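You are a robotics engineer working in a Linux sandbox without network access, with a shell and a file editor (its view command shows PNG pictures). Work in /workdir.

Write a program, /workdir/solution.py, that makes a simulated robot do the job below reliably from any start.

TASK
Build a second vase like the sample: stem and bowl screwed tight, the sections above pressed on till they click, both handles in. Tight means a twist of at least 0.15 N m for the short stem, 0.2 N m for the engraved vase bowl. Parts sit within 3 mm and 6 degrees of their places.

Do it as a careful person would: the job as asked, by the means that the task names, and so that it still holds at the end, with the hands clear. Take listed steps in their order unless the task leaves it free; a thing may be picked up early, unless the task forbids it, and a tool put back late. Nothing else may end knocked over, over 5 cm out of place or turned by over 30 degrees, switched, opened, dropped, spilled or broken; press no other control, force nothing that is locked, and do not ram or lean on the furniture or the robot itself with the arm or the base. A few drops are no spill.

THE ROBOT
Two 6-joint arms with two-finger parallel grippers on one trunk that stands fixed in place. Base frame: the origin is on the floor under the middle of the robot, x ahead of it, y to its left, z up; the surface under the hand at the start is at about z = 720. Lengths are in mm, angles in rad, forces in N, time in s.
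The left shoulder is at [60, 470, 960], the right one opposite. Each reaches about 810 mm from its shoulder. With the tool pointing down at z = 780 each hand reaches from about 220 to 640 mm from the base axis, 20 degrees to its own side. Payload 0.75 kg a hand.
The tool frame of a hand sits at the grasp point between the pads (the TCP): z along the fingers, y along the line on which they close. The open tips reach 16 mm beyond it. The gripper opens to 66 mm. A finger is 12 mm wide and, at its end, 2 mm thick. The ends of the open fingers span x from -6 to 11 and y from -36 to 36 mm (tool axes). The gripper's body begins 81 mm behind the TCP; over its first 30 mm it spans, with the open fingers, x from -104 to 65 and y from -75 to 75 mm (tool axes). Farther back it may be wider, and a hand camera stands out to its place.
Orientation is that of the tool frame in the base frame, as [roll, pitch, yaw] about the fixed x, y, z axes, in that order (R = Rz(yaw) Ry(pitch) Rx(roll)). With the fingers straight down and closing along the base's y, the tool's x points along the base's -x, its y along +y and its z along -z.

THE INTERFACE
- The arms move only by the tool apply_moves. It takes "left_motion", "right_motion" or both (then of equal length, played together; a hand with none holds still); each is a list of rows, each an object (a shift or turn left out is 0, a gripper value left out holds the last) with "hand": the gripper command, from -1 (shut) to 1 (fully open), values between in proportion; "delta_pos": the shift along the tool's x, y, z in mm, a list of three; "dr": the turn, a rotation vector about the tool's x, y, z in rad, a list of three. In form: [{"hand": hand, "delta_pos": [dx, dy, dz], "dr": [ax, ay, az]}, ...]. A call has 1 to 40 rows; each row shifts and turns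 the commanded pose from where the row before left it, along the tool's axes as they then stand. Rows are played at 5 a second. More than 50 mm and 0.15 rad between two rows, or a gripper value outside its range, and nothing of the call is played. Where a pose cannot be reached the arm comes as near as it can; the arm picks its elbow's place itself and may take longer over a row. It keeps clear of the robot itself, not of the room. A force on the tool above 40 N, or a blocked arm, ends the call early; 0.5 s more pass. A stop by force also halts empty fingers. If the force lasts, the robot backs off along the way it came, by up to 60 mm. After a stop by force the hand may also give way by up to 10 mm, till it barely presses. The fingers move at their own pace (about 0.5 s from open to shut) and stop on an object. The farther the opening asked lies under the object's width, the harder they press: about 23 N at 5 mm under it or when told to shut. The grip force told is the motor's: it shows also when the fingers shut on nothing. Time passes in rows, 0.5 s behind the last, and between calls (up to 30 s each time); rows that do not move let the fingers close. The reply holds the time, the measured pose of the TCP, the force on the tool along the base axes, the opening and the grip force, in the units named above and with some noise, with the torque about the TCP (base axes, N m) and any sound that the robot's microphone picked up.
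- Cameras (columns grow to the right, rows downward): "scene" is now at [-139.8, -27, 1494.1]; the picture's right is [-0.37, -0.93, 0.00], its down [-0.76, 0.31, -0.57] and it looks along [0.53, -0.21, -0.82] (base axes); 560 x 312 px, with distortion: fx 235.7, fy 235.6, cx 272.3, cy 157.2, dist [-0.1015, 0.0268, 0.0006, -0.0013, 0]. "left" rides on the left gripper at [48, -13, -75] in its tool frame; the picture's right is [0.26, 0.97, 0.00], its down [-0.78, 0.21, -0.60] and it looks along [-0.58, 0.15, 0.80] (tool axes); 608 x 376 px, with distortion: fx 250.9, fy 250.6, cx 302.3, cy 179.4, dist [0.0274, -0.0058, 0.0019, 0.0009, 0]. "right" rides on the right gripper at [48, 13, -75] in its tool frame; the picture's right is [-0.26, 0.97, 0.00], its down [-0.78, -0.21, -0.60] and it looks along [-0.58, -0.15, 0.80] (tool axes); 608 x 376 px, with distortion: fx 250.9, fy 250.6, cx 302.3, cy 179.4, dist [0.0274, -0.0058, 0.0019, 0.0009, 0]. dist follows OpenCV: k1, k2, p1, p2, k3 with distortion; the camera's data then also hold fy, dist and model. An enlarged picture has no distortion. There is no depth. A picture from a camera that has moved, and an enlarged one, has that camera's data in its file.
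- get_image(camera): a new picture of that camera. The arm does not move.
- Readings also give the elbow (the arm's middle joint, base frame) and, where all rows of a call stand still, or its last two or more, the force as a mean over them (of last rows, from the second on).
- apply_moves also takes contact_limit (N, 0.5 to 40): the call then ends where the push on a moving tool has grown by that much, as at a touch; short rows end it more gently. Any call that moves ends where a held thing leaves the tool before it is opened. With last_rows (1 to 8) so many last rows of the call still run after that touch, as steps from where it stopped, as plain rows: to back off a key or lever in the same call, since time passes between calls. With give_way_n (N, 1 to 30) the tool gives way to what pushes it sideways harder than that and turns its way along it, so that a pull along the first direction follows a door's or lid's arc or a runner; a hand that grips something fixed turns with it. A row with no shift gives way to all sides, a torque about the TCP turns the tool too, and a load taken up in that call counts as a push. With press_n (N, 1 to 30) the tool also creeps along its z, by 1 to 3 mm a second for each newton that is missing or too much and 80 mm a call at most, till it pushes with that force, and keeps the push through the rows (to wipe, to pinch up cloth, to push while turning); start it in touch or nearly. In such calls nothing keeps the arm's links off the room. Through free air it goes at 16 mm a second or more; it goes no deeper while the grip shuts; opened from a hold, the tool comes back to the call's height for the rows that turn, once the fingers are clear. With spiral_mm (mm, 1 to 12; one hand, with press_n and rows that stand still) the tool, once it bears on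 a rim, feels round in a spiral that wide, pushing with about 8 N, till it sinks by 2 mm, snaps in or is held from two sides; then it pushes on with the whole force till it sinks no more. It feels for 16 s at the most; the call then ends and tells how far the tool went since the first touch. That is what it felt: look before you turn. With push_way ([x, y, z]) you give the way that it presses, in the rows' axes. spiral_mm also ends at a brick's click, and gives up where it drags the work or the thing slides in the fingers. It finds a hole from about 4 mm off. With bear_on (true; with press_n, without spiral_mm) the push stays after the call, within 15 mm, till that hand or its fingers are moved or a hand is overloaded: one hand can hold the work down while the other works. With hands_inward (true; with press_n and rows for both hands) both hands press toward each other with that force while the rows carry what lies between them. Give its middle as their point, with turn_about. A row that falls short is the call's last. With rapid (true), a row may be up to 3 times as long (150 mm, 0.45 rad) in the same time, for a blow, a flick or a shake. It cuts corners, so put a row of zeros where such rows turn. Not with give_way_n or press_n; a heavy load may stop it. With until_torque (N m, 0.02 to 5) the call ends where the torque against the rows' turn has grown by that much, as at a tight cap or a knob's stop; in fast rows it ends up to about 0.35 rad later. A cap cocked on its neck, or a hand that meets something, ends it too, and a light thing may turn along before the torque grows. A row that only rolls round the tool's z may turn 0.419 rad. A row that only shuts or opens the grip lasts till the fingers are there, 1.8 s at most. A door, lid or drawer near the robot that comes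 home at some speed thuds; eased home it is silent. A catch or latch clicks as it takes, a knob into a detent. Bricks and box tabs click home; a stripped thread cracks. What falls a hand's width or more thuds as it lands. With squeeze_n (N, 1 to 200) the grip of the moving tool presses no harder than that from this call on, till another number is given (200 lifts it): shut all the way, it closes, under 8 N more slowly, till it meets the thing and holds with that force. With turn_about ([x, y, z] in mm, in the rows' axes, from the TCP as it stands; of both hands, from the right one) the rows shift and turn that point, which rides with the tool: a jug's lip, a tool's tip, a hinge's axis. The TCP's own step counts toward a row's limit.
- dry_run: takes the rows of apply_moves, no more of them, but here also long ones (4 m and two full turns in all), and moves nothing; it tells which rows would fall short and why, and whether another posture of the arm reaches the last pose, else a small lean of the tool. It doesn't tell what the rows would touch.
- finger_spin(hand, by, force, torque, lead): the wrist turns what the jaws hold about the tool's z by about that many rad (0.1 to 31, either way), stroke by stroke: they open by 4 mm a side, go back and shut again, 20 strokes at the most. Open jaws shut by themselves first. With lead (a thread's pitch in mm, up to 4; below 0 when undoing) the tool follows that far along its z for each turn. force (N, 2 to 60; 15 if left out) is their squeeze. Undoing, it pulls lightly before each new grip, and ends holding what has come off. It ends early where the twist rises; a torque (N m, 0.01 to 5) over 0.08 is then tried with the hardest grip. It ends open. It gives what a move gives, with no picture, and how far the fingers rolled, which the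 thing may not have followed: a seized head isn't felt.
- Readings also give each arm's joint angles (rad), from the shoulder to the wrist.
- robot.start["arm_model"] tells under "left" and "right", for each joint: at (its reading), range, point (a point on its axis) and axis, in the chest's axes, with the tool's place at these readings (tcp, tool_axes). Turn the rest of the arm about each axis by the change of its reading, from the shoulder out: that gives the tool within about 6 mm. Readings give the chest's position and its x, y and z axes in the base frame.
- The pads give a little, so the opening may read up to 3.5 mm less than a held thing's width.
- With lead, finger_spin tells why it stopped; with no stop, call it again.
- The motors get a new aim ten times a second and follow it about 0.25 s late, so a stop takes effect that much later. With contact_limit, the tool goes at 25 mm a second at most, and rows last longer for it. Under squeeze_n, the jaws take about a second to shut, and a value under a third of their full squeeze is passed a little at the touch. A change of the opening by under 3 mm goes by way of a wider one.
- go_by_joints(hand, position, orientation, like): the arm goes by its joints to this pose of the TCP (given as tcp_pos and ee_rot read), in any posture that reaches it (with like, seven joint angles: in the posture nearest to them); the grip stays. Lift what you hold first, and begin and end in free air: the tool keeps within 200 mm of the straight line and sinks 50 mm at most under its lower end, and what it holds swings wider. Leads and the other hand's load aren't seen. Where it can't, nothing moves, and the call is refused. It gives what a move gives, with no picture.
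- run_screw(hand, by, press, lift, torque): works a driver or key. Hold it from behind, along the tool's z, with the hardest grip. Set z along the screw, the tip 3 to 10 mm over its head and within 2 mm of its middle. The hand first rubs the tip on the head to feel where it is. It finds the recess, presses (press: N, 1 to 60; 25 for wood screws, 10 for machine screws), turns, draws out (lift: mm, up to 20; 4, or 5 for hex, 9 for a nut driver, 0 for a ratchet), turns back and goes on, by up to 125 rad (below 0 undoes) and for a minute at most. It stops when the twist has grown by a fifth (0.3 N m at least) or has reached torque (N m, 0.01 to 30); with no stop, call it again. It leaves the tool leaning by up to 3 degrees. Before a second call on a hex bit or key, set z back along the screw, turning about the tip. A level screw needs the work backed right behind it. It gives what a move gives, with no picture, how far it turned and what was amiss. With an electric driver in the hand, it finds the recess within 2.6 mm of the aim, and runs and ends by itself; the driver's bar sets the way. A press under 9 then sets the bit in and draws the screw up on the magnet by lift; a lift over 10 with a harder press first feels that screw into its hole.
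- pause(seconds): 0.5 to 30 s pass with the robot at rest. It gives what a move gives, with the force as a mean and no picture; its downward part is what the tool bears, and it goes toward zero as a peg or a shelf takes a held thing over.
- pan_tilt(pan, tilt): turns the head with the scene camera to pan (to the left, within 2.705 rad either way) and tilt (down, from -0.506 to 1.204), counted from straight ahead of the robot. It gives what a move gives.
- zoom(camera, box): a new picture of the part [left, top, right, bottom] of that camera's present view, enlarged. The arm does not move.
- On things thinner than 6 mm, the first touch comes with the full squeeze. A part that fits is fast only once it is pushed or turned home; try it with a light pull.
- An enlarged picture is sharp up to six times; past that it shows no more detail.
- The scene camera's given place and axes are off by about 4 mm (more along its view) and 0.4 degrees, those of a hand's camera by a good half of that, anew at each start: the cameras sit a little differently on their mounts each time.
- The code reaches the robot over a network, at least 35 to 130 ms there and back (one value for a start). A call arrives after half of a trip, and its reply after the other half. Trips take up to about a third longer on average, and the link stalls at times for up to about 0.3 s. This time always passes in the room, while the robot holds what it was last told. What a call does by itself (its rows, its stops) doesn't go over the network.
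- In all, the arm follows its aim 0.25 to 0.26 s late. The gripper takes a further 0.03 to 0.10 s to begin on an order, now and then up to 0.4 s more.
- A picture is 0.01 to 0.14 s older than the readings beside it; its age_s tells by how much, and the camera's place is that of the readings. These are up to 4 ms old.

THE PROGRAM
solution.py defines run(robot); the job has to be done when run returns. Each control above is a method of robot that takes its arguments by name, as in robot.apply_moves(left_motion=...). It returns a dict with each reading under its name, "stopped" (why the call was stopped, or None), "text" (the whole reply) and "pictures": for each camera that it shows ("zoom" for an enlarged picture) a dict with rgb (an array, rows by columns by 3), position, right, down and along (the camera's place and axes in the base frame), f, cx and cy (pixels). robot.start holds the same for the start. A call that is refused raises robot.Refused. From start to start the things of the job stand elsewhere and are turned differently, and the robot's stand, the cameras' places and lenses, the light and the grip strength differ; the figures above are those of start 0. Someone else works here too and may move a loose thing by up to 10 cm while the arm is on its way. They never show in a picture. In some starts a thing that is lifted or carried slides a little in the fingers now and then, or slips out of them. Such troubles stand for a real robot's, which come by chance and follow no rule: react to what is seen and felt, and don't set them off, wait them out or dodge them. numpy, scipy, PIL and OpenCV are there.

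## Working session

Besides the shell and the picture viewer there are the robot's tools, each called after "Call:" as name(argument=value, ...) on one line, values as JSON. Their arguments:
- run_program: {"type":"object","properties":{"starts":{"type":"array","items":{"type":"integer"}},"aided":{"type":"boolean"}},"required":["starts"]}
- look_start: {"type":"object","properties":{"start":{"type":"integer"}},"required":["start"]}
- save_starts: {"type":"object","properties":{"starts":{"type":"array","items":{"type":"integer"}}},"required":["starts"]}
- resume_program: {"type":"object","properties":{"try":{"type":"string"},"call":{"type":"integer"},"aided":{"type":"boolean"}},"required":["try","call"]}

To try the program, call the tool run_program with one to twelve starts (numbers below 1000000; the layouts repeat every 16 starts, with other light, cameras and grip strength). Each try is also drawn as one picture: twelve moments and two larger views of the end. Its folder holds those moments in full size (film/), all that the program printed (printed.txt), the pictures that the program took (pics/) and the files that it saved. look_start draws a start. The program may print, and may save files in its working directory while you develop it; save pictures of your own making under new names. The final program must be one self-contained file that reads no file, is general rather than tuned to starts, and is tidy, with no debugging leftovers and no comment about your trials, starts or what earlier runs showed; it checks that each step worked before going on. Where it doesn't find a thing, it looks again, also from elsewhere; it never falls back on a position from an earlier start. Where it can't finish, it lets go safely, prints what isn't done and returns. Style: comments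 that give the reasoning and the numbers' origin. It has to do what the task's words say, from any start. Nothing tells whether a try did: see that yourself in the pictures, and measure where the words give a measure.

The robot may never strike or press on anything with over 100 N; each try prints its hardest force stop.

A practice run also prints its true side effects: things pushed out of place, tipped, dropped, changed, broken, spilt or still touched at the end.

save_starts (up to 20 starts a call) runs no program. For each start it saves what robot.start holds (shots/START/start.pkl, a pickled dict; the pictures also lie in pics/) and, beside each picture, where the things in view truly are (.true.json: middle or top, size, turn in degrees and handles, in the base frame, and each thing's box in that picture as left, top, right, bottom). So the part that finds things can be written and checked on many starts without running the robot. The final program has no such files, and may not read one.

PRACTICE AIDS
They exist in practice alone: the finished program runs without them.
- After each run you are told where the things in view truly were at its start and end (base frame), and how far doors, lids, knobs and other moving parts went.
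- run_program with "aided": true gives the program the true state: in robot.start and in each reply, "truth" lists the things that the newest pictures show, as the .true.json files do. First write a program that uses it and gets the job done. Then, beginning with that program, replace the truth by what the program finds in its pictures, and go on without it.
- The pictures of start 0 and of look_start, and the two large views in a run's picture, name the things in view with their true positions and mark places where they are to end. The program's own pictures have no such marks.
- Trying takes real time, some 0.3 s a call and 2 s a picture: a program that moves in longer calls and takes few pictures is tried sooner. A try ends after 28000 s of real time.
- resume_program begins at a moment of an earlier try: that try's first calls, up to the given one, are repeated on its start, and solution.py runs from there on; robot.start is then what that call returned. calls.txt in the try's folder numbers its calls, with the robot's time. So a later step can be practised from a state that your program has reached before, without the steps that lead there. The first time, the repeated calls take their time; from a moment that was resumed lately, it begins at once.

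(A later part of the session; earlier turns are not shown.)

```bash
cd /workdir; cat src/g_plan.py
```

```text
# ---------------------------------------------------------------- choosing grasps and places

# Where the pads meet each part: height on the part, distance behind the fingertips, the gap they then
# read and the opening to come with. They hold the widest ring, the foot by its stud, a handle by its top.
Grip = collections.namedtuple('Grip', 'height depth gap opening')
GRIPS = {'foot': Grip(32, 6, 7.0, 36), 'bead': Grip(5.5, 2, 35.3, 56), 'stem': Grip(15, 4.5, 26.7, 50),
         'bowl': Grip(45, 5, 56.6, OPEN), 'band': Grip(8, 4, 58.0, OPEN), 'shoulder': Grip(7, 3.5, 57.4, OPEN),
         'collar': Grip(7.5, 3.5, 30.7, 52), 'neck': Grip(14, 4, 22.9, 46), 'knop': Grip(12, 5, 28.8, 52),
         'mouth': Grip(44, 7, 52.1, OPEN), 'handle': Grip(77.5, 6.5, 7.3, 32), 'block': Grip(16, 6, 49.0, OPEN)}
# A fallen part is held at the same ring, or else below the lugs, by the tube, by the bow; with less room to spare.
FALLEN_GRIPS = {name: grip._replace(depth=3.5, opening=min(grip.gap + 18, OPEN)) for name, grip in (
    GRIPS | {'shoulder': Grip(3, 0, 57.4, 0), 'mouth': Grip(8, 0, 19.5, 0)}).items()}
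Grasp = collections.namedtuple('Grasp', 'cost arm grip tool balls')     # tool: its pose in the part's frame
NO_GRASP = Grasp(math.inf, None, None, None, None)
AWKWARD = 2.5       # the cost from which another way is looked for


def pinch(name, towards, lean):
    """The tool's pose in a part's frame when the middles of the pads meet it. The fingers close level."""
    grip = GRIPS[name]
    return facing([6 if name == 'handle' else 0, 0, grip.height], towards, lean) @ frame([-PAD, 0, grip.depth - TIP])


def holds(name):
    """The costs and the poses of all ways to hold a part from its top."""
    if name == 'handle':    # leaning so that the hand will clear the vase's mouth
        ways = [(3 * abs(lean - 0.52), math.pi, lean) for lean in (0.42, 0.52, 0.65, 0.8)]
    else:
        free = {'shoulder': 0.55, 'block': 0.1}.get(name, math.pi)      # off the lugs; flat on the block's sides
        ways = [(2 * abs(lean) + 0.3 * (lean < 0), towards, lean) for towards in np.arange(36) * math.pi / 18
                if abs(wrap(towards, math.pi)) < free for lean in (0, 0.15, 0.3, 0.45, 0.6, 0.72, -0.2, -0.4, -0.6)]
    return np.array([way[0] for way in ways]), np.array([pinch(name, *way[1:]) for way in ways])


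def fallen_holds(name, pose):
    """The same for a part that has fallen over: from above, with the fingers closing across its axis or the handle's bow."""
    grip, bow = FALLEN_GRIPS[name], HANDLE.solids[0]
    spines = zip(bow.path[5:50:7], bow.along[5:50:7]) if name == 'handle' else [(UP * grip.height, UP)]
    costs, tools = [], []
    for P, along in spines:
        headings = heading(pose[:3, :3] @ along) + np.arange(0, 6, math.pi / 6 if pose[2, 2] < -0.95 else math.pi)
        for towards, lean, roll in itertools.product(headings, np.arange(-4, 5) * 0.2, (0, 0.2, -0.2, 0.4, -0.4)):
            T = frame(apply(pose, P), rot(roll * vec(math.cos(towards), math.sin(towards), 0))) @ facing([0, 0, 0], towards, lean)
            tool = inverse(pose) @ T @ frame([-PAD, 0, grip.depth - TIP])
            lowest = T[2, 3] + grip.depth * T[2, 2] - grip.opening / 2 * abs(T[2, 1])       # of the open fingertips
            if tool[2, 2] > -0.35 and (roll == 0 or lowest > TABLE + 1.5 and pose[2, 2] > -0.95):
                costs.append(2 * abs(lean) + 4 * abs(roll))
                tools.append(tool)
    return np.array(costs), np.array(tools)


def approach(name, pose, tools):
    """The tool's poses, on a new axis before the last two: at its grips on a part, over the part, and back for a look."""
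    height = PARTS[name].height - GRIPS[name].height + GRIPS[name].depth + 5
    over = shifted(pose @ tools, UP * (height if (pose[..., 2, 2] > 0.9).all() else 40))
    return np.stack([pose @ tools, over, over @ frame([0, 0, -78 if name == 'block' else -32])], -3)


def all_round(T, count=24, cost=0.0):
    return [(cost, T @ frame(R=rot(UP * 2 * math.pi * k / count))) for k in range(count)]


def crowding(room):
    """The cost of coming close to something. The balls are 3 to 8 mm bigger than the hand."""
    return np.where(room > 1, np.maximum(14 - room, 0) / 5, math.inf)


def strain(arm, gap, poses, posts):
    """The costs of series of tool poses (close to things, nearly stretched, wrist turned far), and their postures."""
    q = arm.postures(poses)
    able = np.isfinite(q).all((1, 2))
    costs = np.full(len(q), math.inf)
    if able.any():
        costs[able] = crowding(arm.room(q[able], posts, gap, low=True).min(1)) \
            + 3 * np.maximum(0.8 - q[able, :, 2].min(1), 0) + np.abs(q[able, 0]) @ vec(0, 0, 0, 0.5, 0, 0.15)
    return costs, q


class Planner(Cell):
    """Chooses the arm, the grasp and the place for each move."""

    @property
    def vase(self):
        return self.things['foot']

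    def piece(self, name):
        """A section's pose in the vase's frame; None if it isn't on yet."""
        return next((place for shape, place in self.vase.pieces if shape is SHAPES[name]), None)

    def grasps(self, name, pose, posts):
        """The ways in which either arm can take a part at a pose, the easiest first. Only the right one draws handles."""
        fallen = pose[2, 2] < 0.9
        grip, (prices, tools) = (FALLEN_GRIPS[name], fallen_holds(name, pose)) if fallen else (GRIPS[name], holds(name))
        found = []
        for arm in [self.right] if name == 'handle' and not fallen else self.arms.values():
            costs, q = strain(arm, grip.opening, approach(name, pose, tools), posts)
            costs += prices + self.whim * self.random.random(len(costs))
            able = costs < math.inf
            if able.any():
                found += [Grasp(cost, arm, grip, tool, balls)
                          for cost, tool, balls in zip(costs[able], tools[able], arm.balls(q[able], grip.opening))]
        return sorted(found, key=lambda grasp: grasp.cost)

    def best_goal(self, name, arm, tool, goals):
        """Of the goals (cost, pose of the part), the easiest one to reach with a grasp: its cost and pose."""
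        if not goals:
            return math.inf, None
        tools = np.array([goal for _, goal in goals]) @ tool
        posts = self.posts(name, 'foot') if goals[0][1][2, 3] > TABLE + 10 else self.posts(name)
        costs, _ = strain(arm, GRIPS[name].opening, np.stack([tools, shifted(tools, UP * 45)], 1), posts)
        costs += [cost for cost, _ in goals] + self.whim * self.random.random(len(costs))
        return costs.min(), goals[costs.argmin()][1]

    def easiest(self, name, posts):
        """The cost of the easiest grasp on a part, as it stands among some posts."""
        return min((grasp.cost for grasp in self.grasps(name, self.things[name].pose, posts)), default=math.inf)

    def plan(self, name, grasps, goals):
        """The easiest of the grasps that also reaches one of the goals, with the cost of both."""
        best, tried = NO_GRASP, collections.Counter()
        for grasp in grasps:
            kind = grasp.arm, round(grasp.tool[2, 0], 2)        # grasps of the same lean reach much the same goals
            tried[kind] += 1
            if grasp.cost < best.cost and tried[kind] <= 2:
                cost = grasp.cost + self.best_goal(name, grasp.arm, grasp.tool, goals)[0]
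                best = grasp._replace(cost=cost) if cost < best.cost else best
        return best

    def onward(self, name, arm):
        """The ways to hold a part from its top, with what it would cost an arm to bring it to the vase or to a resting place."""
        prices, tools = holds(name)
        if name == 'handle':        # the vase is turned to suit the arm
            return prices + 2 * (arm is self.left), tools
        ends = [(2.0, self.resting_places(name))] + ([(0.0, self.seats(name))] if ORDER[len(self.vase.pieces)] == name else [])
        leans = tools[:, 2, 0].round(2)
        for lean in set(leans):
            prices[leans == lean] += min(price + self.best_goal(name, arm, tools[leans == lean][0], goals)[0] for price, goals in ends)
        return prices, tools

    def meeting(self, name, giver, hold, gap, prices, tools):
        """The easiest way to pass a part in the air from a hand, which has it at the pose `hold`, to the other one.

        Returns the cost, the giver's pose, and the one of the tools (poses in the part's frame) that the taker comes to.
        """
        taker, opening, posts, count = giver.other, GRIPS[name].opening, self.posts(name), 5000
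        # The fingers pass between each other, where their balls are 5 mm too big each.
        prices = prices + crowding(between_balls(placed(hand_balls(opening), tools), placed(hand_balls(gap), inverse(hold))) + 10)
        k = self.random.choice(np.argsort(prices)[:12], count)
        part = np.tile(np.eye(4), (count, 1, 1))
        part[:, :3, :3] = Rotation.from_quat(self.random.normal(size=(count, 4))).as_matrix()
        part[:, :3, 3] = self.random.uniform([300, -170, TABLE + 90], [560, 170, TABLE + 340], (count, 3))
        costs, postures = prices[k] + (part[:, 2, 3] - TABLE) / 200, []
        for arm, T, width in ((giver, part @ inverse(hold), gap), (taker, part @ tools[k], opening)):
            q = arm.postures(np.stack([T, T @ frame([0, 0, -75])], 1), loosely=True)
            costs[np.isnan(q).any((1, 2))] = math.inf
            able = costs < math.inf
            if not able.any():
                return math.inf, None, None
            strained = np.maximum(np.c_[0.9 - q[able, :, 2], 0.8 - q[able, :, 4], np.abs(q[able, 0, 3:]) - [1.5, 1.8, 2.5]], 0)
            costs[able] += 3 * strained.sum(1) + crowding(arm.room(q[able], posts, width).min(1) - 25)
            postures.append(q[:, 0])
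        first, second = (arm.balls(q[able]) for arm, q in zip((giver, taker), postures))
        forearms = np.minimum(between_balls(first[:, -5:], second), between_balls(first, second[:, -5:]))
        costs[able] += crowding(forearms - 25)
        best = costs.argmin()
        return costs[best], part[best] @ inverse(hold), tools[k[best]]

    def pickup(self, name):
        """The easiest grasp on a fallen part from which the other hand can take it over."""
        best, grasps = NO_GRASP, self.grasps(name, self.things[name].pose, self.posts(name))
        for arm in self.arms.values():
            onward = self.onward(name, arm.other)
            for grasp in [grasp for grasp in grasps if grasp.arm is arm][:12]:
                if grasp.cost + onward[0].min() + 1 < best.cost:
                    cost = grasp.cost + self.meeting(name, arm, inverse(grasp.tool), grasp.grip.gap, *onward)[0]
                    best = grasp._replace(cost=cost) if cost < best.cost else best
        if best.arm is None:
            raise Trouble(f'no hand can pick up the fallen {name}')
        return best

    def seats(self, name):
        """The poses in which a section may sit on the vase, each with a cost."""
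        seat = self.vase.pose @ frame(UP * SEATS[name])
        if name == 'shoulder':      # best with a lug toward the arm that brings the handles
            seat = seat @ frame(R=rot(UP * (heading(self.right.chain.shoulder - self.vase.place) - heading(seat[:3, 0]))))
            return [(2 * abs(wrap(k * math.pi / 12, math.pi)), T) for k, (_, T) in enumerate(all_round(seat))]
        if name == 'mouth':         # on the sample a petal points along the lugs
            return all_round(seat @ frame(R=self.piece('shoulder')[:3, :3]), 8)
        return all_round(seat)

    @staticmethod
    def tower(site, name):
        """The posts of the vase when a section's turn comes. It wanders by a centimetre while it is screwed."""
        count = ORDER.index(name)
        posts = Thing(KIT['sample'][:count], frame(site)).posts()
        return [(x, y, radius + 10, top) for x, y, radius, top in posts]

    def free_places(self, name, room, posts):
        """Places for a thing with some mm of room to the posts; among the kit, where the table is known to be."""
        known = np.array([post for thing in self.things.values() for post in thing.posts()] + self.vacated)
        radius = PARTS[name].radius
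        front, back = max((known[:, 0] - known[:, 2]).min() + radius + 15, PLATE_EDGE + 95), known[:, 0].max()
        right, left = known[:, 1].min() + radius, known[:, 1].max() + 60
        places = np.array([(x, y, TABLE) for x in np.arange(front, max(back, front + 1), 12) for y in np.arange(right, left, 12)])
        return places[distance(np.c_[places, np.full(len(places), radius)], posts) > room]

    def resting_places(self, name, reserved=()):
        """Poses on the table, with costs, from which a thing is easily taken: parts by the left hand, handles by the right.

        reserved: posts that will be there later.
        """
        thing, posts = self.things[name], self.posts(name) + list(reserved)
        places = self.free_places(name, 22, posts)
        costs = np.linalg.norm(places - thing.place, axis=1) / 500
        if len(places) == 0:
            return []
        if name == 'block':
            poses = np.array([frame(P, thing.pose[:3, :3]) for P in places])
            for _, place in thing.pieces[1:]:
                tools = approach('handle', poses @ place, pinch('handle', math.pi, 0.52))
                costs += strain(self.right, GRIPS['handle'].opening, tools, posts)[0]
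            return [(costs[k], poses[k]) for k in np.argsort(costs)[:60] if costs[k] < math.inf]
        poses = np.array([frame(P, rot(UP * heading(P - self.left.chain.shoulder))) for P in places])
        costs += np.min([2 * lean + strain(self.left, GRIPS[name].opening, approach(name, poses, pinch(name, 0, lean)), posts)[0]
                         for lean in (0, 0.3)], axis=0)
        # Both the easiest places and the easy ones nearest to the right arm, which may have to bring it.
        nearest = costs + np.linalg.norm(places - self.right.chain.shoulder, axis=1) / 40
        chosen = set(np.argsort(costs)[:6]) | set(np.argsort(nearest)[:30:3])
        return [goal for k in chosen if costs[k] < math.inf for goal in all_round(poses[k], 12, costs[k])]

    def on_site(self, name, places):
        """Whether a loose part would have to make way for the foot at each of the places."""
        return np.linalg.norm((places - self.things[name].place)[..., :2], axis=-1) < SHAPES['foot'].radius + SHAPES[name].radius + 16

    def choose_site(self):
        """Where to build: in easy reach of both arms, and so that the growing vase stands in the way of few parts."""
        foot, places = self.vase, self.free_places('foot', 16, self.posts(*ORDER))
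        places = np.vstack([foot.place, places])
        to_left, to_right = (np.linalg.norm((places - arm.chain.shoulder)[:, :2], axis=1) for arm in self.arms.values())
        # Beyond 490 mm the left hand can't stand upright over the mouth, beyond 675 the right can't bring a handle.
        costs = (np.maximum(to_left - 450, 0) + np.maximum(to_right - 630, 0) + 20 * np.maximum(to_left - 485, 0)
                 + 20 * np.maximum(to_right - 670, 0)) / 40 + self.whim * self.random.random(len(places))
        costs += np.maximum(PLATE_EDGE + 115 - places[:, 0], 0) / 25      # the vase wanders, and the table ends near the plate
        costs[0] -= 1.0
        # The left hand has to swing all round while it screws.
        costs += crowding(distance(np.c_[places + UP * 165, 90 + 0 * costs], self.posts(*ORDER)) + 14) * 3
        order = np.argsort(costs)[:120]
        for count, name in enumerate(ORDER[1:], 1):
            grasps = self.grasps(name, self.things[name].pose, self.posts(*ORDER[:count + 1]))[:200:2]
            prices, balls = np.array([grasp.cost for grasp in grasps]), np.array([grasp.balls for grasp in grasps])
            for k in order:
                if self.on_site(name, places[k]):
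                    costs[k] += 1.5 * AWKWARD
                elif grasps:
                    extra = np.min(prices + crowding(distance(balls, self.tower(places[k], name)).min((1, 2)))) - prices[0]
                    costs[k] += min(extra, AWKWARD)     # at worst the part is set aside first
        return places[order[np.argmin(costs[order])]]
```

```bash
cd /workdir; sed -n 1,260p src/h_job.py
```

```text
# ---------------------------------------------------------------- the job

# A thread: its pitch, how far above the seat it catches, the fingertips' height on the part (just over a ledge that
# takes the push) and their gap there, the twist asked, and the push for the last stroke. Only the foot's friction on
# the table holds against the twist, with about 0.016 N m for each newton of push.
Thread = collections.namedtuple('Thread', 'pitch catch tips gap twist push')
THREADS = {'stem': Thread(1.25, 3.9, 23.0, 23.0, 0.15, 19), 'bowl': Thread(1.5, 4.6, 51.2, 52.0, 0.2, 26)}
STROKE = 5.4        # rad; the wrist rolls 3.05 either way


class Job(Planner):
    """The steps of the job. Each can be begun again after a trouble."""

    def __init__(self, robot):
        super().__init__(robot)
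        self.site = None            # where the vase is to be built
        self.block_home = None      # where the handles' block stood, if it had to be moved

    # -- taking things and standing them down

    def holder(self, name):
        return next((arm for arm in self.arms.values() if name in self.things and arm.held is self.things[name]), None)

    def seize(self, name, grasp, source, place=np.eye(4)):
        """Looks at a thing from just above, and brings the open fingers down round it, or round its piece at a place."""
        arm, thing = grasp.arm, self.things[source]
        if arm.held is not None:
            raise Trouble(f'the {arm.hand} hand is not free')
        poses = approach(name, thing.pose @ place, grasp.tool)
        self.go(arm, poses[2], poses[:2], opening=grasp.grip.opening)
        middle = apply(thing.pose @ place, UP * PARTS[name].height / 2)
        if not self.confirm(source, [self.look(arm.hand, middle, PARTS[name].bound + 14)]):
            raise Trouble(f'the {source} is not where it was')
        grip, over, _ = approach(name, thing.pose @ place, grasp.tool)
        if arm.settle(over, (PAD, 0, TIP), 1.0) > 2.5:
            raise Trouble(f'the hand does not come to rest over the {name}')
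        arm.lower(arm.tool[2, 3] - grip[2, 3], 10, steer=0.2)

    def take(self, name, grasp):
        self.seize(name, grasp, name)
        self.vacated += self.things[name].posts()
        grasp.arm.close_on(self.things[name], grasp.grip.gap)
        grasp.arm.rise(18)

    def regard(self, arm):
        """Finds anew how the load sits in the fingers: it may have slid, or swung about the line between the pads."""
        thing, fits = arm.held, [(0.45, arm.held.pose)]     # right fits match by over 0.65, wrong ones by about 0.4
        view = self.look(arm.hand, thing.middle, thing.shape.bound + 14)
        for angle in (0, 0.2, -0.2, 0.4, -0.4, 0.65, -0.65, 0.9, -0.9):
            guess = Thing(thing.pieces, twist(np.r_[0, 0, 0, arm.tool[:3, 1] * angle], apply(arm.tool, [PAD, 0, 10])) @ thing.pose)
            match, motion = track(view, guess.bodies(), guess.middle, 6)
            fits.append((match - 0.05 * abs(angle), motion @ guess.pose))
            if match > 0.65:
                break
        arm.carry(max(fits, key=lambda pair: pair[0])[1])

    def release(self, arm):
        """Takes the load off the joints, opens the fingers and draws them back."""
        arm.press(0)
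        arm.let_go(arm.gap + 20)
        arm.back_off()

    def put(self, name, goals):
        """Stands what a hand holds on the table, at the easiest of the goals."""
        arm, thing = self.holder(name), self.things[name]
        cost, goal = self.best_goal(name, arm, inverse(arm.hold), goals)
        if cost == math.inf:
            raise Trouble(f'there is no place for the {name}')
        T = goal @ inverse(arm.hold)
        self.go(arm, shifted(T, UP * 45), [T])
        self.regard(arm)
        arm.glide(shifted(goal @ inverse(arm.hold), UP * 3), 6)
        arm.touch_down()
        self.release(arm)
        thing.stand(TABLE)

    def move(self, name, goals):
        """Moves a thing to one of the goals. False if neither arm can."""
        self.retrieve(name)
        if self.holder(name) is None:
            grasp = self.plan(name, self.grasps(name, self.things[name].pose, self.posts(name)), goals)
            if grasp.arm is None:
                return False
            self.take(name, grasp)
        self.put(name, goals)
        return True

    def set_aside(self, name, reserved=()):
        return self.move(name, self.resting_places(name, reserved))

    def make_room(self, name):
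        """If no hand gets at a part, sets aside the neighbour that is in the way."""
        if self.holder(name) is not None or self.easiest(name, self.posts(name)) < math.inf:
            return
        place = self.things[name].place
        loose = [other for other in ORDER[1:] if other in self.things and other != name and not self.things[other].fallen]
        for other in sorted(loose, key=lambda other: norm(self.things[other].place - place))[:3]:
            if self.easiest(name, self.posts(name, other)) < math.inf and self.set_aside(other, [(*place[:2], 75, TABLE + 50)]):
                return
        raise Trouble(f'no hand gets at the {name}')

    def hand_over(self, name):
        """Passes a part that one hand holds from the side or the bottom to the other hand, which takes it from its top."""
        giver, grip = self.holder(name), GRIPS[name]
        taker, thing = giver.other, giver.held
        self.regard(giver)
        cost, T, tool = self.meeting(name, giver, giver.hold, giver.gap, *self.onward(name, taker))
        if cost == math.inf:
            raise Trouble(f'the hands cannot meet at the {name}')
        self.park(taker)
        self.go(giver, T)
        self.regard(giver)
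        if not taker.travel(taker.reach(thing.pose @ tool @ frame([0, 0, -75])), self.posts(), opening=grip.opening):
            raise Trouble(f'the {taker.hand} arm finds no way')
        error = np.eye(4)       # takes the giver's idea of a pose to the taker's
        for reach, back in ((20, 30), (5, 0)):
            seen = Thing(thing.pieces + [(fingers(giver.gap), inverse(giver.hold))], error @ thing.pose)
            match, motion = track(self.look(taker.hand, seen.middle, thing.shape.bound + 14 + reach), seen.bodies(), seen.middle, reach)
            if match < 0.45:
                raise Trouble(f'the {taker.hand} camera does not show the {name} in the other hand')
            error = motion @ error
            for _ in range(3):      # friction leaves the hand a millimetre or two off each time
                if norm((error @ thing.pose @ tool @ frame([0, 0, -back]) - taker.tool)[:3, 3]) > 1.5:
                    taker.glide(error @ thing.pose @ tool @ frame([0, 0, -back]), 4)
        thing.pose = error @ thing.pose
        taker.close_on(Thing(thing.pieces, thing.pose), grip.gap)
        self.things[name] = taker.held
        giver.let_go(giver.gap + 20)
        giver.back_off(70)
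        self.park(giver)
        self.regard(taker)

    def retrieve(self, name):
        """If a part has fallen over, gets it into a hand in such a way that it can be stood up."""
        if self.holder(name) is None and self.things[name].fallen:
            self.make_room(name)
            self.take(name, self.pickup(name))
        if self.holder(name) is not None and self.holder(name).askew:
            self.hand_over(name)

    def prepare(self):
        """Brings the foot to the building site, and sets aside what the growing vase would hide from the hands."""
        self.site = self.choose_site()
        for name in ORDER[1:]:
            if self.on_site(name, self.site):
                self.make_room(name)
                self.set_aside(name, self.tower(self.site, 'mouth'))
        if norm(self.site - self.vase.place) > 10:
            self.make_room('foot')
            if not self.move('foot', all_round(frame(self.site))):
                raise Trouble('the foot cannot be brought to its place')
        for count, name in enumerate(ORDER[2:], 2):
            posts, tower = self.posts(*ORDER[:count + 1]), self.tower(self.vase.place, name)
            if self.easiest(name, posts + tower) > self.easiest(name, posts) + 1.5:
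                self.set_aside(name, tower)

    def fetch(self, name):
        """Takes a section so that it can be put on the vase; by way of a resting place if it would be awkward."""
        self.retrieve(name)
        arm = self.holder(name)
        if arm is not None:
            if self.best_goal(name, arm, inverse(arm.hold), self.seats(name))[0] < 2 * AWKWARD:
                return
            self.set_aside(name)
        for relay in (True, False):
            self.make_room(name)
            grasp = self.plan(name, self.grasps(name, self.things[name].pose, self.posts(name)), self.seats(name))
            if grasp.cost < AWKWARD or not (relay and self.set_aside(name)):
                break
        if grasp.arm is None:
            raise Trouble(f'no hand can bring the {name}')
        self.take(name, grasp)

    # -- putting parts on the vase

    def observe(self, arm, joint, first=False):
        """Fits the vase and the part at a joint to pictures from the working hand and, from the side, the other one.

        The part is the hand's load, or else the top section. Both come out as the working hand sees them, so the
        error of its readings drops out. `joint` is a point on the vase. Returns the part's pose.
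        """
        vase, P = self.vase, apply(self.vase.pose, joint)
        own, side = self.look(arm.hand, P + 12 * UP, 46), self.look(arm.other.hand, P + 15 * UP, 55)
        axis = apply(vase.pose, UP * joint[2])
        vase.pose = upright(vase.pose, axis)
        load = [] if arm.held is None else arm.held.bodies()
        hand, others = [Body(fingers(arm.gap), arm.tool)] + load, self.scenery('foot')
        side.pose = shifted(side.pose, -drift(side, hand if first else hand + vase.bodies(), hand + vase.bodies() + others, P, 14))
        for view, reach in ((side, 10), (own, 7), (side, 4)) * first:
            vase.pose = shifted(vase.pose, drift(view, vase.bodies(), vase.bodies() + hand + others, P, reach))
        below = Mover(axis, 3 if first or not load else 0.7, (0.008, 0.008, 0.1 if first else 0.02))
        bodies = vase.bodies(below)
        part = load[0] if load else max(bodies, key=lambda body: body.pose[2, 3])
        part.mover = Mover(apply(arm.tool, [PAD, 0, 10]), 2, 0.04) if load else Mover(part.pose[:3, 3], 3, (0.01, 0.01, 0.1))
        scene = bodies + hand + others
        counts = fit([(own, None), (side, Mover(P, 3, 0.008))], scene, (3.5, 2.5, 1.5, 1, 0.7, 0.5))
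        if min(share(counts[:len(bodies)]), share(counts[scene.index(part)])) < 0.5:
            raise Trouble('the pictures do not show the vase and its part where they should be')
        vase.pose = below.motion @ vase.pose
        if load:
            arm.carry(part.mover.motion @ part.pose)
        return part.mover.motion @ part.pose

    def come_over(self, arm, T, then, joint):
        """Takes the hand to the pose T near the vase, and the other one to where it sees a joint and is not in the way."""
        self.go(arm, T, then)
        if not self.watch(arm.other, apply(self.vase.pose, joint) + 15 * UP, arm.reach([T, *then])):
            raise Trouble(f'the {arm.other.hand} camera gets no view of the vase')

    def insert(self, arm, goal, depth, rest, outward=0.0):
        """Lowers the hand's load to `rest` mm over its goal (a pose on the vase). It engages from `depth` mm up."""
        joint = goal[:3, 3] + UP * depth / 2

        def over(height, out=0.0):
            return self.vase.pose @ goal @ frame([out, 0, height]) @ inverse(arm.hold)

        def error():
            return apply(inverse(self.vase.pose @ goal), arm.held.place)

        self.come_over(arm, over(depth + 22, outward), [over(depth + 12), over(0)], joint)
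        self.regard(arm)
        arm.glide(over(depth + 12), 6)
        self.observe(arm, joint, first=True)
        within = 0.45 if outward else 0.7       # a peg has 0.45 mm of play a side; chamfers lead a section in from 1.2 mm
        for _ in range(5):
            arm.settle(over(depth + 2.2), arm.hold[:3, 3], 0.8 * within)
            self.observe(arm, joint)
            if norm(error()[:2]) < within and error()[2] > depth + 0.3:
                self.heard = ''
                return arm.lower(error()[2] - rest, 2.5)
        raise Trouble('the part does not come to rest over its place')

    def attach(self, arm, name, goal, highest):
        """Checks that the load has come down on its goal, and leaves it there as a piece of the vase."""
        try:
            self.observe(arm, goal[:3, 3])
        except Trouble:
            if 'snap' not in self.heard:
                raise
        found = inverse(self.vase.pose @ goal) @ arm.held.pose
        if found[2, 3] > highest or norm(swing(found[:3, 2], UP)) > 0.1:
            raise Trouble(f'the {name} stands {found[2, 3]:.1f} mm over its seat')
        turn = heading(found[:3, 0]) * (name != 'handle')
        self.vase.pieces.append((self.things.pop(name).shape, goal @ frame(UP * found[2, 3] * (name in THREADS), rot(UP * turn))))
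        self.release(arm)

    def click(self, arm):
        """Presses the load down harder and harder. Sections snap in at 9 to 12 N; one step more closes the joint."""
        for force in range(6, 24, 3):
            clicked = 'snap' in self.heard
            arm.press(force)
            if clicked:
                return

    def add(self, name):
        """Puts a section on the vase: the bead lies loose, threads are set on their first turn, the rest is clicked home."""
        if self.piece(name) is not None:
            return
```

```bash
cd /workdir; sed -n 261,500p src/h_job.py; cat dev/wrap.py dev/drops.py dev/build.sh
```

```text
        if name == 'bead' and self.holder(name) is None and norm(self.site - self.vase.place) > 25:
            self.prepare()      # someone has moved the foot
        self.fetch(name)
        arm = self.holder(name)
        goal = inverse(self.vase.pose) @ self.best_goal(name, arm, inverse(arm.hold), self.seats(name))[1]
        depth = max(place[2, 3] + shape.height for shape, place in self.vase.pieces) - SEATS[name]
        if name == 'bead' or name in THREADS:
            rest = THREADS[name].catch if name in THREADS else 0.0
            self.insert(arm, goal, depth, rest - 0.5)
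            return self.attach(arm, name, goal, rest + 1.5)
        self.insert(arm, goal, depth, 1.5)
        self.click(arm)
        self.attach(arm, name, goal, 2.0 if 'snap' in self.heard else 0.4)

    def grip_top(self, name, tips, gap, roll, squeeze=FULL):
        """Grips the top section from above with the left hand, the wrist rolled to an angle. Returns its height over its seat."""
        arm, joint, pose = self.left, UP * SEATS[name], self.vase.pose @ self.piece(name)

        def over(height, turn=roll):
            P = apply(pose, UP * (tips + height))
            return facing(P, heading(P - arm.chain.shoulder), 0, turn) @ frame([-PAD, 0, -TIP])

        first = norm(arm.tool[:3, 3] - over(10)[:3, 3]) > 15
        if first:
            arm.let_go(gap + 20)
            self.come_over(arm, over(30), [over(0, roll * part) for part in (1, 0.5, 0, -0.5, -1)], joint)
            arm.glide(over(16))
        else:
            arm.roll(roll - rotvec(over(0, 0)[:3, :3].T @ arm.tool[:3, :3])[2])
        pose = self.observe(arm, joint, first)
        arm.settle(over(7), (PAD, 0, TIP), 0.8)
        arm.lower(arm.tool[2, 3] - over(0)[2, 3], 8)
        height = apply(inverse(self.vase.pose), pose[:3, 3])[2] - SEATS[name]
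        self.vase.pose = shifted(self.vase.pose, pose[:3, 3] - apply(self.vase.pose, joint + UP * height))
        arm.close_on(self.vase, gap, squeeze)
        return height

    def leave_top(self, level):
        """Lets go of the vase, which stands on the table at a level, and lifts the fingers off the top section's grip."""
        self.left.press(0)
        self.left.let_go(self.left.gap + 20)
        self.vase.stand(level)
        self.left.rise(10)

    def screw(self, name):
        """Screws a section down, stroke by stroke, till the wrist feels the twist that the task asks."""
        arm, thread, idle = self.left, THREADS[name], []
        for stroke in range(9):
            height = self.grip_top(name, thread.tips, thread.gap, -STROKE / 2)
            level, last, twists = self.vase.place[2], stroke >= 3, []        # both threads run for just over three turns
            # The wrist's own friction and the running thread show in the reading too.
            wanted = 1.15 * thread.twist + np.clip(np.median(idle or [0.1]), 0.06, 0.14)
            arm.press(thread.push + 3 * min(stroke - 3, 3) if last else 12, 4)
            count = 6 if last else 3
            while len(twists) < count and not (len(twists) > 1 and last and min(twists[-2:]) > wanted - 0.02
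                                               and np.mean(twists[-2:]) > wanted):
                arm.orbit(STROKE / count, thread.pitch * STROKE / count / (2 * math.pi))
                twists.append(arm.torque[2])
            idle += twists * (not last)
            tight = last and np.mean(twists[-2:]) > wanted
            self.leave_top(level)
            height = np.clip(height, 0, thread.catch) - thread.pitch * STROKE / (2 * math.pi)
            self.piece(name)[2, 3] = SEATS[name] + (0 if tight else max(height, 0))
            if tight and height < 1.0:
                return arm.rise(30)
        raise Trouble(f'the {name} does not get tight')

    def lug_error(self):
        """How far the vase is turned from where it is thought to be, by its lugs and handles as the right camera sees them."""
        vase, P = self.vase, apply(self.vase.pose, UP * (SEATS['shoulder'] + 35))
        view = self.look('right', P, 70)
        view.pose = shifted(view.pose, -drift(view, vase.bodies(), vase.bodies(), P, 12))
        fits = []
        for angle in np.arange(-15, 16) * 0.2:
            mover, bodies = Mover(P, 2, (0.01, 0.01, 0.1)), []
            for shape, place in vase.pieces:
                bodies.append(Body(shape, vase.pose @ frame(R=rot(UP * angle)) @ place, mover, shape.fold in (1, 2)))
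            fits.append((share(fit([(view, None)], bodies, (3, 1.5, 1))) - 0.01 * abs(angle), angle + mover.x[5]))
        return max(fits)[1]

    def turn_vase(self, angle):
        """Turns the vase by its mouth; clockwise, so that the foot's friction tightens the threads.

        The grip is light, so that the mouth can tilt in it: a firm one may lever a click joint open.
        """
        arm, grip = self.left, GRIPS['mouth']
        self.grip_top('mouth', grip.height - grip.depth, grip.gap, -angle / 2, squeeze=7)
        level, self.heard = self.vase.place[2], ''
        arm.orbit(angle)
        if 'pop' in self.heard:     # the top has turned alone: its petals are set right, and it is clicked home again
            arm.orbit(-wrap(self.lug_error(), math.pi / 4))
            arm.close_on(self.vase, grip.gap)
            self.click(arm)
        self.leave_top(level)
        arm.rise(20)
        self.vase.pose = self.vase.pose @ frame(R=rot(UP * self.lug_error()))

    def free_socket(self, arm):
        """The free socket that needs the least clockwise turn of the vase to face an arm, and that turn."""
        taken, choices = [place for shape, place in self.vase.pieces if shape is HANDLE], []
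        for socket in (self.piece('shoulder') @ socket for socket in SOCKETS):
            if all(norm((socket - place)[:3, 3]) > 20 for place in taken):
                angle = heading((self.vase.pose @ socket)[:3, 0]) - heading(arm.chain.shoulder - self.vase.place)
                choices.append((socket, (angle + 0.4) % (2 * math.pi) - 0.4))
        return min(choices, key=lambda choice: choice[1])

    def add_handle(self, count):
        """Stands a handle in a free socket, which is first turned toward the arm that will bring it."""
        if sum(shape is HANDLE for shape, _ in self.vase.pieces) == count:
            return
        if self.holder('handle') is None:
            if 'handle' in self.things:
                self.make_room('handle')
            grasp = self.pickup('handle') if 'handle' in self.things else None
            for _ in range(3):
                socket, angle = self.free_socket(self.right if grasp is None else grasp.arm.other)
                if angle > 0.3:
                    self.turn_vase(min(angle, STROKE))
            if grasp is None:
                self.fetch_handle([(0.0, self.vase.pose @ socket)])
            else:
                self.take('handle', grasp)
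        self.retrieve('handle')
        arm = self.holder('handle')
        socket = self.free_socket(arm)[0]
        self.insert(arm, socket, PEG, 0.3, outward=45)
        self.attach(arm, 'handle', socket, 2.0)

    def fetch_handle(self, goals):
        """Takes the handle that is easiest to get at from the block, which is moved first if the hand has no room."""
        for may_move in (True, False):
            block, choices = self.things['block'], []
            for piece in block.pieces[1:] if self.holder('block') is None else []:
                rest = Thing([other for other in block.pieces if other is not piece], block.pose)
                grasps = self.grasps('handle', block.pose @ piece[1], self.posts('block') + rest.posts())
                choices.append((self.plan('handle', grasps, goals), piece))
            grasp, piece = min(choices, key=lambda choice: choice[0].cost, default=(NO_GRASP, None))
            if grasp.arm is not None:
                return self.draw_handle(grasp, piece)
            self.block_home = block.pose if self.block_home is None else self.block_home
            if not (may_move and self.set_aside('block')):
                break
        raise Trouble('the hand gets at no handle')

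    def draw_handle(self, grasp, piece):
        """Draws a handle out of the block, and checks that the light block does not hang on its peg."""
        arm, block, lift = grasp.arm, self.things['block'], PEG + 6
        self.seize('handle', grasp, 'block', piece[1])
        arm.close_on(Thing([(HANDLE, np.eye(4))], block.pose @ piece[1]), grasp.grip.gap)
        gripped, rest = arm.tool, [other for other in block.pieces if other is not piece]
        arm.rise(lift, 3)
        view, others = self.look(arm.hand, block.middle, BLOCK.bound + 14), self.scenery('block') + arm.held.bodies(drawn=False)
        stays, hangs = (pin_down(view, Thing(rest, shifted(block.pose, UP * height)), others) for height in (0, lift))
        if stays < max(hangs, 0.15):
            arm.glide(gripped, 3)
            self.release(arm)
            raise Trouble('the block comes up with the handle')
        block.pieces, self.things['handle'] = rest, arm.held

    def return_block(self):
        home = self.block_home
        if home is not None:
            goals = [(math.hypot(x, y) / 5, shifted(home, [x, y, 0])) for x in range(-16, 17, 8) for y in range(-16, 17, 8)]
            if not self.move('block', goals):
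                raise Trouble('the block cannot be put back')
            self.block_home = None

    def inspect(self):
        """With the hands clear, checks from the head that every piece of the vase shows in its place."""
        for arm in self.arms.values():
            self.park(arm)
        vase = self.vase
        view = self.look('scene', vase.place + UP * 145, 150)
        if not self.confirm('foot', [view]):
            raise Trouble('the vase is not where it was built')

    # -- troubles

    def recover(self, keep):
        """Frees the hands from what they were at, and looks at the whole table again.

        keep: loads with which the step goes on without that look. Others are stood down; a handle cannot stand.
        """
        for arm in sorted(self.arms.values(), key=lambda arm: arm.held is not None):
            thing = arm.held
            standing = thing is not None and not arm.askew and thing.place[2] < TABLE + 6
            if standing or thing is None and arm.shut:
                arm.let_go(arm.gap + 20)
            if standing:
                thing.stand(TABLE)
            with contextlib.suppress(Trouble):
                if arm.held is None and arm.clearance(arm.q, self.posts()) < 20:
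                    arm.back_off()
                elif arm.held is not None and arm.room(arm.q, self.posts()) < 10:
                    arm.rise(22)
        load = next((name for name in self.things if self.holder(name) is not None), None)
        if load is None or load not in (*keep, 'handle') and self.set_aside(load):
            self.review()

    def persist(self, step, *arguments):
        """Does a step; after a trouble it looks again and tries anew, each time a little differently."""
        for attempt in range(9):
            self.whim = 0.25 * max(attempt - 1, 0)
            try:
                if attempt:
                    self.recover(keep=arguments if attempt % 3 else ())
                return step(*arguments)
            except (Trouble, self.robot.Refused) as trouble:
                print(f'Trouble: {trouble}')
        raise Trouble('it fails again and again')

    def give_up(self):
        """Stands down what the hands still hold and takes them out of the way."""
        for name in list(self.things):
            with contextlib.suppress(Trouble, self.robot.Refused):
                if self.holder(name) is not None:
                    self.set_aside(name)
        for arm in self.arms.values():
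            with contextlib.suppress(Trouble, self.robot.Refused):
                self.park(arm)

    def steps(self):
        steps = [('find the kit', self.survey), ('prepare the site', self.prepare)]
        for name in ORDER[1:]:
            steps += [(f'put on the {name}', self.add, name)] + [(f'screw the {name} tight', self.screw, name)] * (name in THREADS)
        return steps + [('put in the first handle', self.add_handle, 1), ('put in the second handle', self.add_handle, 2),
                        ('put the block back', self.return_block), ('check the vase', self.inspect)]


def run(robot):
    job = Job(robot)
    steps = job.steps()
    for k, (_, *step) in enumerate(steps):
        try:
            job.persist(*step)
        except Trouble:
            job.give_up()
            print('Not done: ' + '; '.join(what for what, *_ in steps[k:]))
            return
    print('The vase is built.')


# ================================================================ development wrapper
import pickle, io, base64, zlib, sys, time, traceback
np.set_printoptions(precision=2, suppress=True, linewidth=200)
NAMES={'vase foot':'foot','black foot bead':'bead','short stem':'stem','engraved vase bowl':'bowl','copper band':'band','lugged shoulder':'shoulder','copper collar':'collar','black neck':'neck','round knop':'knop','fluted mouth':'mouth','handle block':'block','sample vase':'sample','sample sign':'sign'}
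STD = ('time_s', 'left_', 'right_', 'chest', 'head pan')
LOG, STATE, OUT, CUR = [], None, '.', [None]
class REPLIES:
    def append(x):
        if OUT == '.':
            with open('replay.stream', 'ab') as f: pickle.dump(x, f)
def log(*a):
    j = CUR[0]; LOG.append('%4d %4.0f ' % (j.ncalls, j.now) + ' '.join(str(x) for x in a))
def extra(r): return ' | '.join(l for l in r['text'].split('\n') if not l.startswith(STD) and 'joints allow' not in l)
def _registry(robot):
    reg = {'robot': robot}
    reg.update({'class ' + k: v for k, v in globals().items() if isinstance(v, type) and v.__module__ == Arm.__module__})
    reg.update({'shape ' + k: v for k, v in SHAPES.items()})
    reg.update({'const ' + k: v for k, v in globals().items() if isinstance(v, Shape)})
    return reg
def freeze(job):
    ids = {id(v): k for k, v in _registry(job.robot).items()}
    class P(pickle.Pickler):
        def persistent_id(s, o):
            if isinstance(o, np.ndarray) and o.size > 100000: return 'blank %s' % ' '.join(map(str, o.shape))
            return ids.get(id(o))
    f = io.BytesIO(); P(f).dump(job)
    return base64.b64encode(zlib.compress(f.getvalue())).decode()
def thaw(robot, state):
    reg = _registry(robot)
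    class U(pickle.Unpickler):
        def persistent_load(s, k): return np.zeros([int(x) for x in k.split()[1:]], np.float32) if k.startswith('blank') else reg[k]
    job = U(io.BytesIO(zlib.decompress(base64.b64decode(state)))).load()
    if not hasattr(job, 'outline'):
        job.outline = ConvexHull([p[:2] for p in job.vacated] + [t.place[:2] for t in job.things.values()]) if job.step else None
    for a in job.arms.values(): a.__dict__.setdefault('shut', False); a.__dict__.setdefault('force', np.zeros(3))
    return job
def overlay(view, bodies, text):
    im = np.ascontiguousarray(np.clip(view.rgb, 0, 255).astype(np.uint8)[:, :, ::-1])
    for b in bodies:
        if b.drawn:
            o = Outline(view, b, bodies, 7)
            for p, k in zip(o.uv, o.rim): cv2.circle(im, tuple(int(x) for x in p * 16), 14, (0, 255, 0) if k else (255, 0, 255), -1, cv2.LINE_AA, 4)
    if view.pose[2, 1] > 0: im = np.ascontiguousarray(im[::-1, ::-1])
    cv2.putText(im, text, (3, 14), 0, 0.5, (0, 255, 255), 1)
    return im
_fit = fit
def fit(views, bodies, reaches):
    counts = _fit(views, bodies, reaches); who = sys._getframe(1).f_code.co_name; j = CUR[0]
    if who in ('pin_down', 'track'): who = sys._getframe(2).f_code.co_name
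    if j is not None and who not in ('candidates', 'lug_error'):
        j.counts = counts; j.fitted = (views, bodies)
        if OUT != '.':
            for view, _ in views[:2]:
                name = '%04d_%s' % (getattr(view, 'index', 0), who)
                cv2.imwrite('%s/%s.jpg' % (OUT, name), overlay(view, bodies, name + ' %.2f' % share(counts)))
    return counts
_pin_down = pin_down
def pin_down(view, thing, others):
    match = _pin_down(view, thing, others); CUR[0] and setattr(CUR[0], 'match', match)
    if sys._getframe(2).f_code.co_name == 'draw_handle': log('      block match %.2f' % match, 'z %.0f' % (thing.place[2] - TABLE))
    return match
_track = track
def track(view, bodies, P, reach):
    match, motion = _track(view, bodies, P, reach)
    if sys._getframe(1).f_code.co_name == 'hand_over': log('      track %.2f' % match, apply(motion, P) - P, np.degrees(rotvec(motion[:3, :3])).round(1))
    return match, motion
class DArm(Arm):
    def take(s, reply):
        Arm.take(s, reply); s.force = np.array(reply[s.hand + '_wrist_force'])
    def settle(s, T, point=(0, 0, 0), within=0.6):
        n = s.cell.ncalls; r = Arm.settle(s, T, point, within); e = apply(T, point) - apply(s.tool, point)
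        log('      settle', s.cell.ncalls - n, 'calls', e, np.degrees(difference(T, s.tool)[3:]).round(1), 'elbow %.2f' % s.q[2]); return r
    def lower(s, by, stride, **k):
        T = s.tool
        try: Arm.lower(s, by, stride, **k)
        finally: log('      lower %.1f' % by, s.tool[:3, 3] - T[:3, 3] + UP * by, 'F', s.force)
    def close_on(s, thing, width, squeeze=FULL):
        try: Arm.close_on(s, thing, width, squeeze)
        finally: log('      close gap', s.gap, 'of', width, 'hold', s.hold[:3, 3] if s.held else None)
    def skim(s, goal, posts):
        path = Arm.skim(s, goal, posts)
        if path is None: log('      skim none')
        else:
            z = (s.tool_at(path) @ s.hold)[:, 2, 3] - TABLE; log('      skim', len(path), 'load height %.0f max %.0f end %.0f' % (z[0], z.max(), z[-1]))
        return path
    def press(s, force, rows=2):
        z = s.tool[:3, 3]; Arm.press(s, force, rows)
        if force: log('      press', force, s.tool[:3, 3] - z, 'F', s.force)
    def orbit(s, angle, sink=0.):
        z = s.tool[:3, 3]; Arm.orbit(s, angle, sink); log('      orbit %.1f' % angle, s.tool[:3, 3] - z, 'F', s.force, 'tz', s.torque[2], 'gap', s.gap)
    def touch_down(s):
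        z = s.tool[:3, 3]; Arm.touch_down(s); log('      touch', s.tool[:3, 3] - z, 'F', s.force)
    def learn(s):
        Arm.learn(s); res = [difference(seen, s.tool_at(q) @ s.mount) for q, seen, _ in s.sightings]
        log('   learn', s.hand, len(res), 'offs', np.degrees(s.offsets).round(1), 'base', s.base.round(1), 'res', np.array([norm(r[:3]) for r in res]).round(1))
class DJob(Job):
    def __init__(s, robot):
        s.ncalls, s.now, s.true, s.step = 0, 0., {}, 0; CUR[0] = s; s.note(robot.start.get('truth'))
        Job.__init__(s, robot)
        for arm in s.arms.values(): arm.__class__ = DArm
    def __getstate__(s): return {k: v for k, v in s.__dict__.items() if k not in ('fitted',)}
    def note(s, truth):
        for t in truth or []: s.true[NAMES.get(t['name'], t['name'])] = t
    def call(s, name, **kw):
        s.ncalls += 1
        try: r = Job.call(s, name, **kw)
        except s.robot.Refused as e:
            REPLIES.append((s.ncalls, name, str(e))); log('#', name, 'REFUSED', e); raise
        s.note(r.get('truth')); s.now = r.get('time_s', s.now)
        if OUT == '.':
            REPLIES.append((s.ncalls, name, {**r, 'pictures': {k: {**p, 'rgb': cv2.imencode('.png', np.asarray(p['rgb']), [cv2.IMWRITE_PNG_COMPRESSION, 1])[1]} for k, p in r.get('pictures', {}).items() if name in ('zoom', 'get_image')}}))
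        if 'left_tcp_pos' in r and extra(r): log('#', name, extra(r)[:300])
        return r
    def look(s, camera, at=None, span=30.):
        v = Job.look(s, camera, at, span); v.index = s.ncalls
        return v
    def err(s, name):
        t = s.true.get(name)
        return (s.things[name].place[:2] - t['centre'][:2]).round(1) if t and name in s.things else ''
    def confirm(s, name, views):
        P = s.things[name].place; ok = Job.confirm(s, name, views)
        log('   confirm', name, ok, 'match %.2f' % s.match, 'moved', (s.things[name].place - P).round(1) if ok else '', 'err', s.err(name)); return ok
    def seek(s, views):
        before = set(s.missing); Job.seek(s, views)
        if before: log('   seek found', [(n, s.things[n].middle.round().tolist(), 'tilt %.0f' % math.degrees(math.acos(min(s.things[n].pose[2, 2], 1)))) if len(before) < 5 else n for n in before - set(s.missing)], 'missing', list(s.missing))
    def examine(s, name):
        log('  examine', name, {k: v for k, v in s.true.get(name, {}).items() if k in ('centre', 'tilt', 'yaw')}); Job.examine(s, name)
    def lug_error(s):
        e = Job.lug_error(s); log('   lug error %.2f' % e); return e
    def meeting(s, name, giver, *a):
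        r = Job.meeting(s, name, giver, *a)
        if giver.held is not None: log('   meeting cost %.1f' % r[0], r[1] is not None and r[1][:3, 3], r[1] is not None and r[1][:3, 2])
        return r
    def hand_over(s, name):
        log('  hand_over', name, 'from', s.holder(name).hand); Job.hand_over(s, name)
    def survey(s):
        Job.survey(s); log('   errors', ' '.join('%s %s' % (n, s.err(n)) for n in s.things), 'head', difference(s.head_error @ s.lenses['scene'].pose, s.lenses['scene'].pose)[:3])
    def choose_site(s):
        site = Job.choose_site(s); log('   site', site, 'from', s.vase.place); return site
    def seize(s, name, grasp, *a):
        log('  take', name, grasp.arm.hand, 'lean %.2f cost %.1f' % (-math.asin(grasp.tool[2, 0]), grasp.cost)); Job.seize(s, name, grasp, *a)
    def put(s, name, goals):
        Job.put(s, name, goals); log('  put', name, s.things[name].place)
    def regard(s, arm):
        H = arm.hold; Job.regard(s, arm); d = difference(arm.hold, H); log('      regard %.2f' % share(s.counts), d[:3], np.degrees(d[3:]).round(1))
    def watch(s, arm, P, busy):
        q = arm.q; ok = Job.watch(s, arm, P, busy); eye = apply(arm.tool, arm.mount[:3, 3])
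        log('   watch', arm.hand, ok, 'moved' if norm(q - arm.q) > 0.02 else 'stays', 'far %.0f slope %.2f' % (norm(eye - P), unit(eye - P)[2])); return ok
    def observe(s, arm, joint, first=False):
        V, H, n = s.vase.pose, arm.hold, len(s.vase.pieces); pose = None
        try: pose = Job.observe(s, arm, joint, first)
        finally:
            c = s.counts; side = s.fitted[0][-1][0]; d = (side.pose @ inverse(arm.other.tool @ arm.other.mount)); P = apply(V, joint)
            txt = 'vase %d:%.2f' % (c[:n, 0].sum(), share(c[:n])) + ' top %d:%.2f' % (c[n - 1, 0], share(c[n - 1])) + ' fing %.2f' % share(c[n])
            if arm.held is not None: txt += ' part %d:%.2f slid %s' % (c[n + 1, 0], share(c[n + 1]), (arm.hold - H)[:3, 3].round(1))
            txt += ' vase %s cam %s' % ((apply(s.vase.pose, joint) - P).round(1), (apply(d, P) - P).round(1))
            if pose is not None:
                rel = inverse(s.vase.pose) @ pose; lat = s.vase.pose[:3, :3] @ ((rel[:3, 3] - joint) * [1, 1, 0])
                txt += ' rel %s z %.1f tilt %.1f' % (lat[:2], rel[2, 3], math.degrees(norm(swing(rel[:3, 2], UP))))
            log('    observe', 'first' * first, txt)
        return pose
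    def recover(s, keep):
        log(' RECOVER')
        try: Job.recover(s, keep)
        finally:
            for n in s.missing: log('   truth of missing', n, {k: v for k, v in s.true.get(n, {}).items() if k != 'box'})
    def persist(s, step, *args):
        def logged(*a):
            try: return step(*a)
            except (Trouble, s.robot.Refused) as t:
                log(' TROUBLE', t, ' < '.join(f.name for f in traceback.extract_tb(t.__traceback__)[::-1][:6])); print(s.ncalls, step.__name__, args, end=' '); raise
        Job.persist(s, logged, *args)
def run(robot):
    t0 = time.time(); job = CUR[0] = DJob(robot) if STATE is None else thaw(robot, STATE); states = {}
    start = {k: v for k, v in robot.start.items()}
    try:
        steps = job.steps()
        for k in range(job.step, min(len(steps), LAST)):
            job.step = k; states[k] = (job.ncalls, freeze(job)); log('STEP', k, steps[k][0], 'real %.0f' % (time.time() - t0))
            try: job.persist(*steps[k][1:])
            except Trouble:
                job.give_up(); print('Not done: ' + '; '.join(what for what, *_ in steps[k:])); return
        job.step = k + 1; states[k + 1] = (job.ncalls, freeze(job))
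        print('The vase is built.' if LAST >= len(steps) else 'stopped')
    except Exception:
        print(traceback.format_exc()[-900:])
    finally:
        log('END real %.0f cpu %.0f' % (time.time() - t0, time.process_time())); print(LOG[-1])
        open(OUT + '/log.txt', 'w').write('\n'.join(LOG) + '\n')
        if OUT == '.': pickle.dump(dict(start=start, states=states), open('replay.pkl', 'wb'))
LAST = 99

# ---- practice only: lets parts fall on purpose
DROPS = {324.3: ['stem', 'band', 'knop'], 366.8: ['bowl', 'collar', 'handle'], 456.7: ['shoulder', 'neck', 'mouth'],
         448.5: ['stem', 'shoulder', 'handle'], 355.5: ['neck', 'knop', 'mouth'], 401.2: ['band', 'collar', 'handle']}
_insert = Job.insert
def _dropping(s, arm, *a, **k):
    name = next(n for n in s.things if s.things[n] is arm.held)
    if not hasattr(s, 'drops'): s.drops = list(DROPS.get(s.robot.start['left_tcp_pos'][0], []))
    if name in s.drops:
        s.drops.remove(name); best = (math.inf, None); rng = np.random.default_rng(s.ncalls); thing = arm.held
        for _ in range(600):
            P = thing.middle + (s.vase.place - thing.place) * rng.uniform(0, 0.7) + rng.normal(0, 30, 3); P[2] = TABLE + thing.shape.bound + 14
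            R = rot(unit(rng.normal(0, 1, 3) * [1, 1, 0]) * rng.uniform(0.9, 1.2)) @ thing.pose[:3, :3]
            T = frame(P, R) @ frame(-UP * thing.shape.height / 2) @ inverse(arm.hold); q = arm.postures(T)
            if np.isfinite(q).all() and P[0] > 280 and arm.room(q, s.posts(), low=True) > 15:
                cost = np.abs(q - arm.q).sum() / 3 - min(distance(np.r_[P[:2], TABLE, 0], s.posts()), 80) / 30
                if cost < best[0]: best = (cost, T)
        if best[1] is not None:
            s.go(arm, best[1]); log(' DROP', name, thing.middle.round(), thing.pose[:3, 2]); arm.let_go(OPEN); s.miss(thing)
            s.call('pause', seconds=2)
            raise Trouble('dropped on purpose')
        log(' NO DROP', name)
    return _insert(s, arm, *a, **k)
Job.insert = _dropping
#!/bin/bash
# build.sh [extra files]: concatenates the sources and the given files into solution.py
cd /workdir; cat src/[a-z]_*.py "$@" > solution.py; python3 -m py_compile solution.py && wc -l solution.py
```

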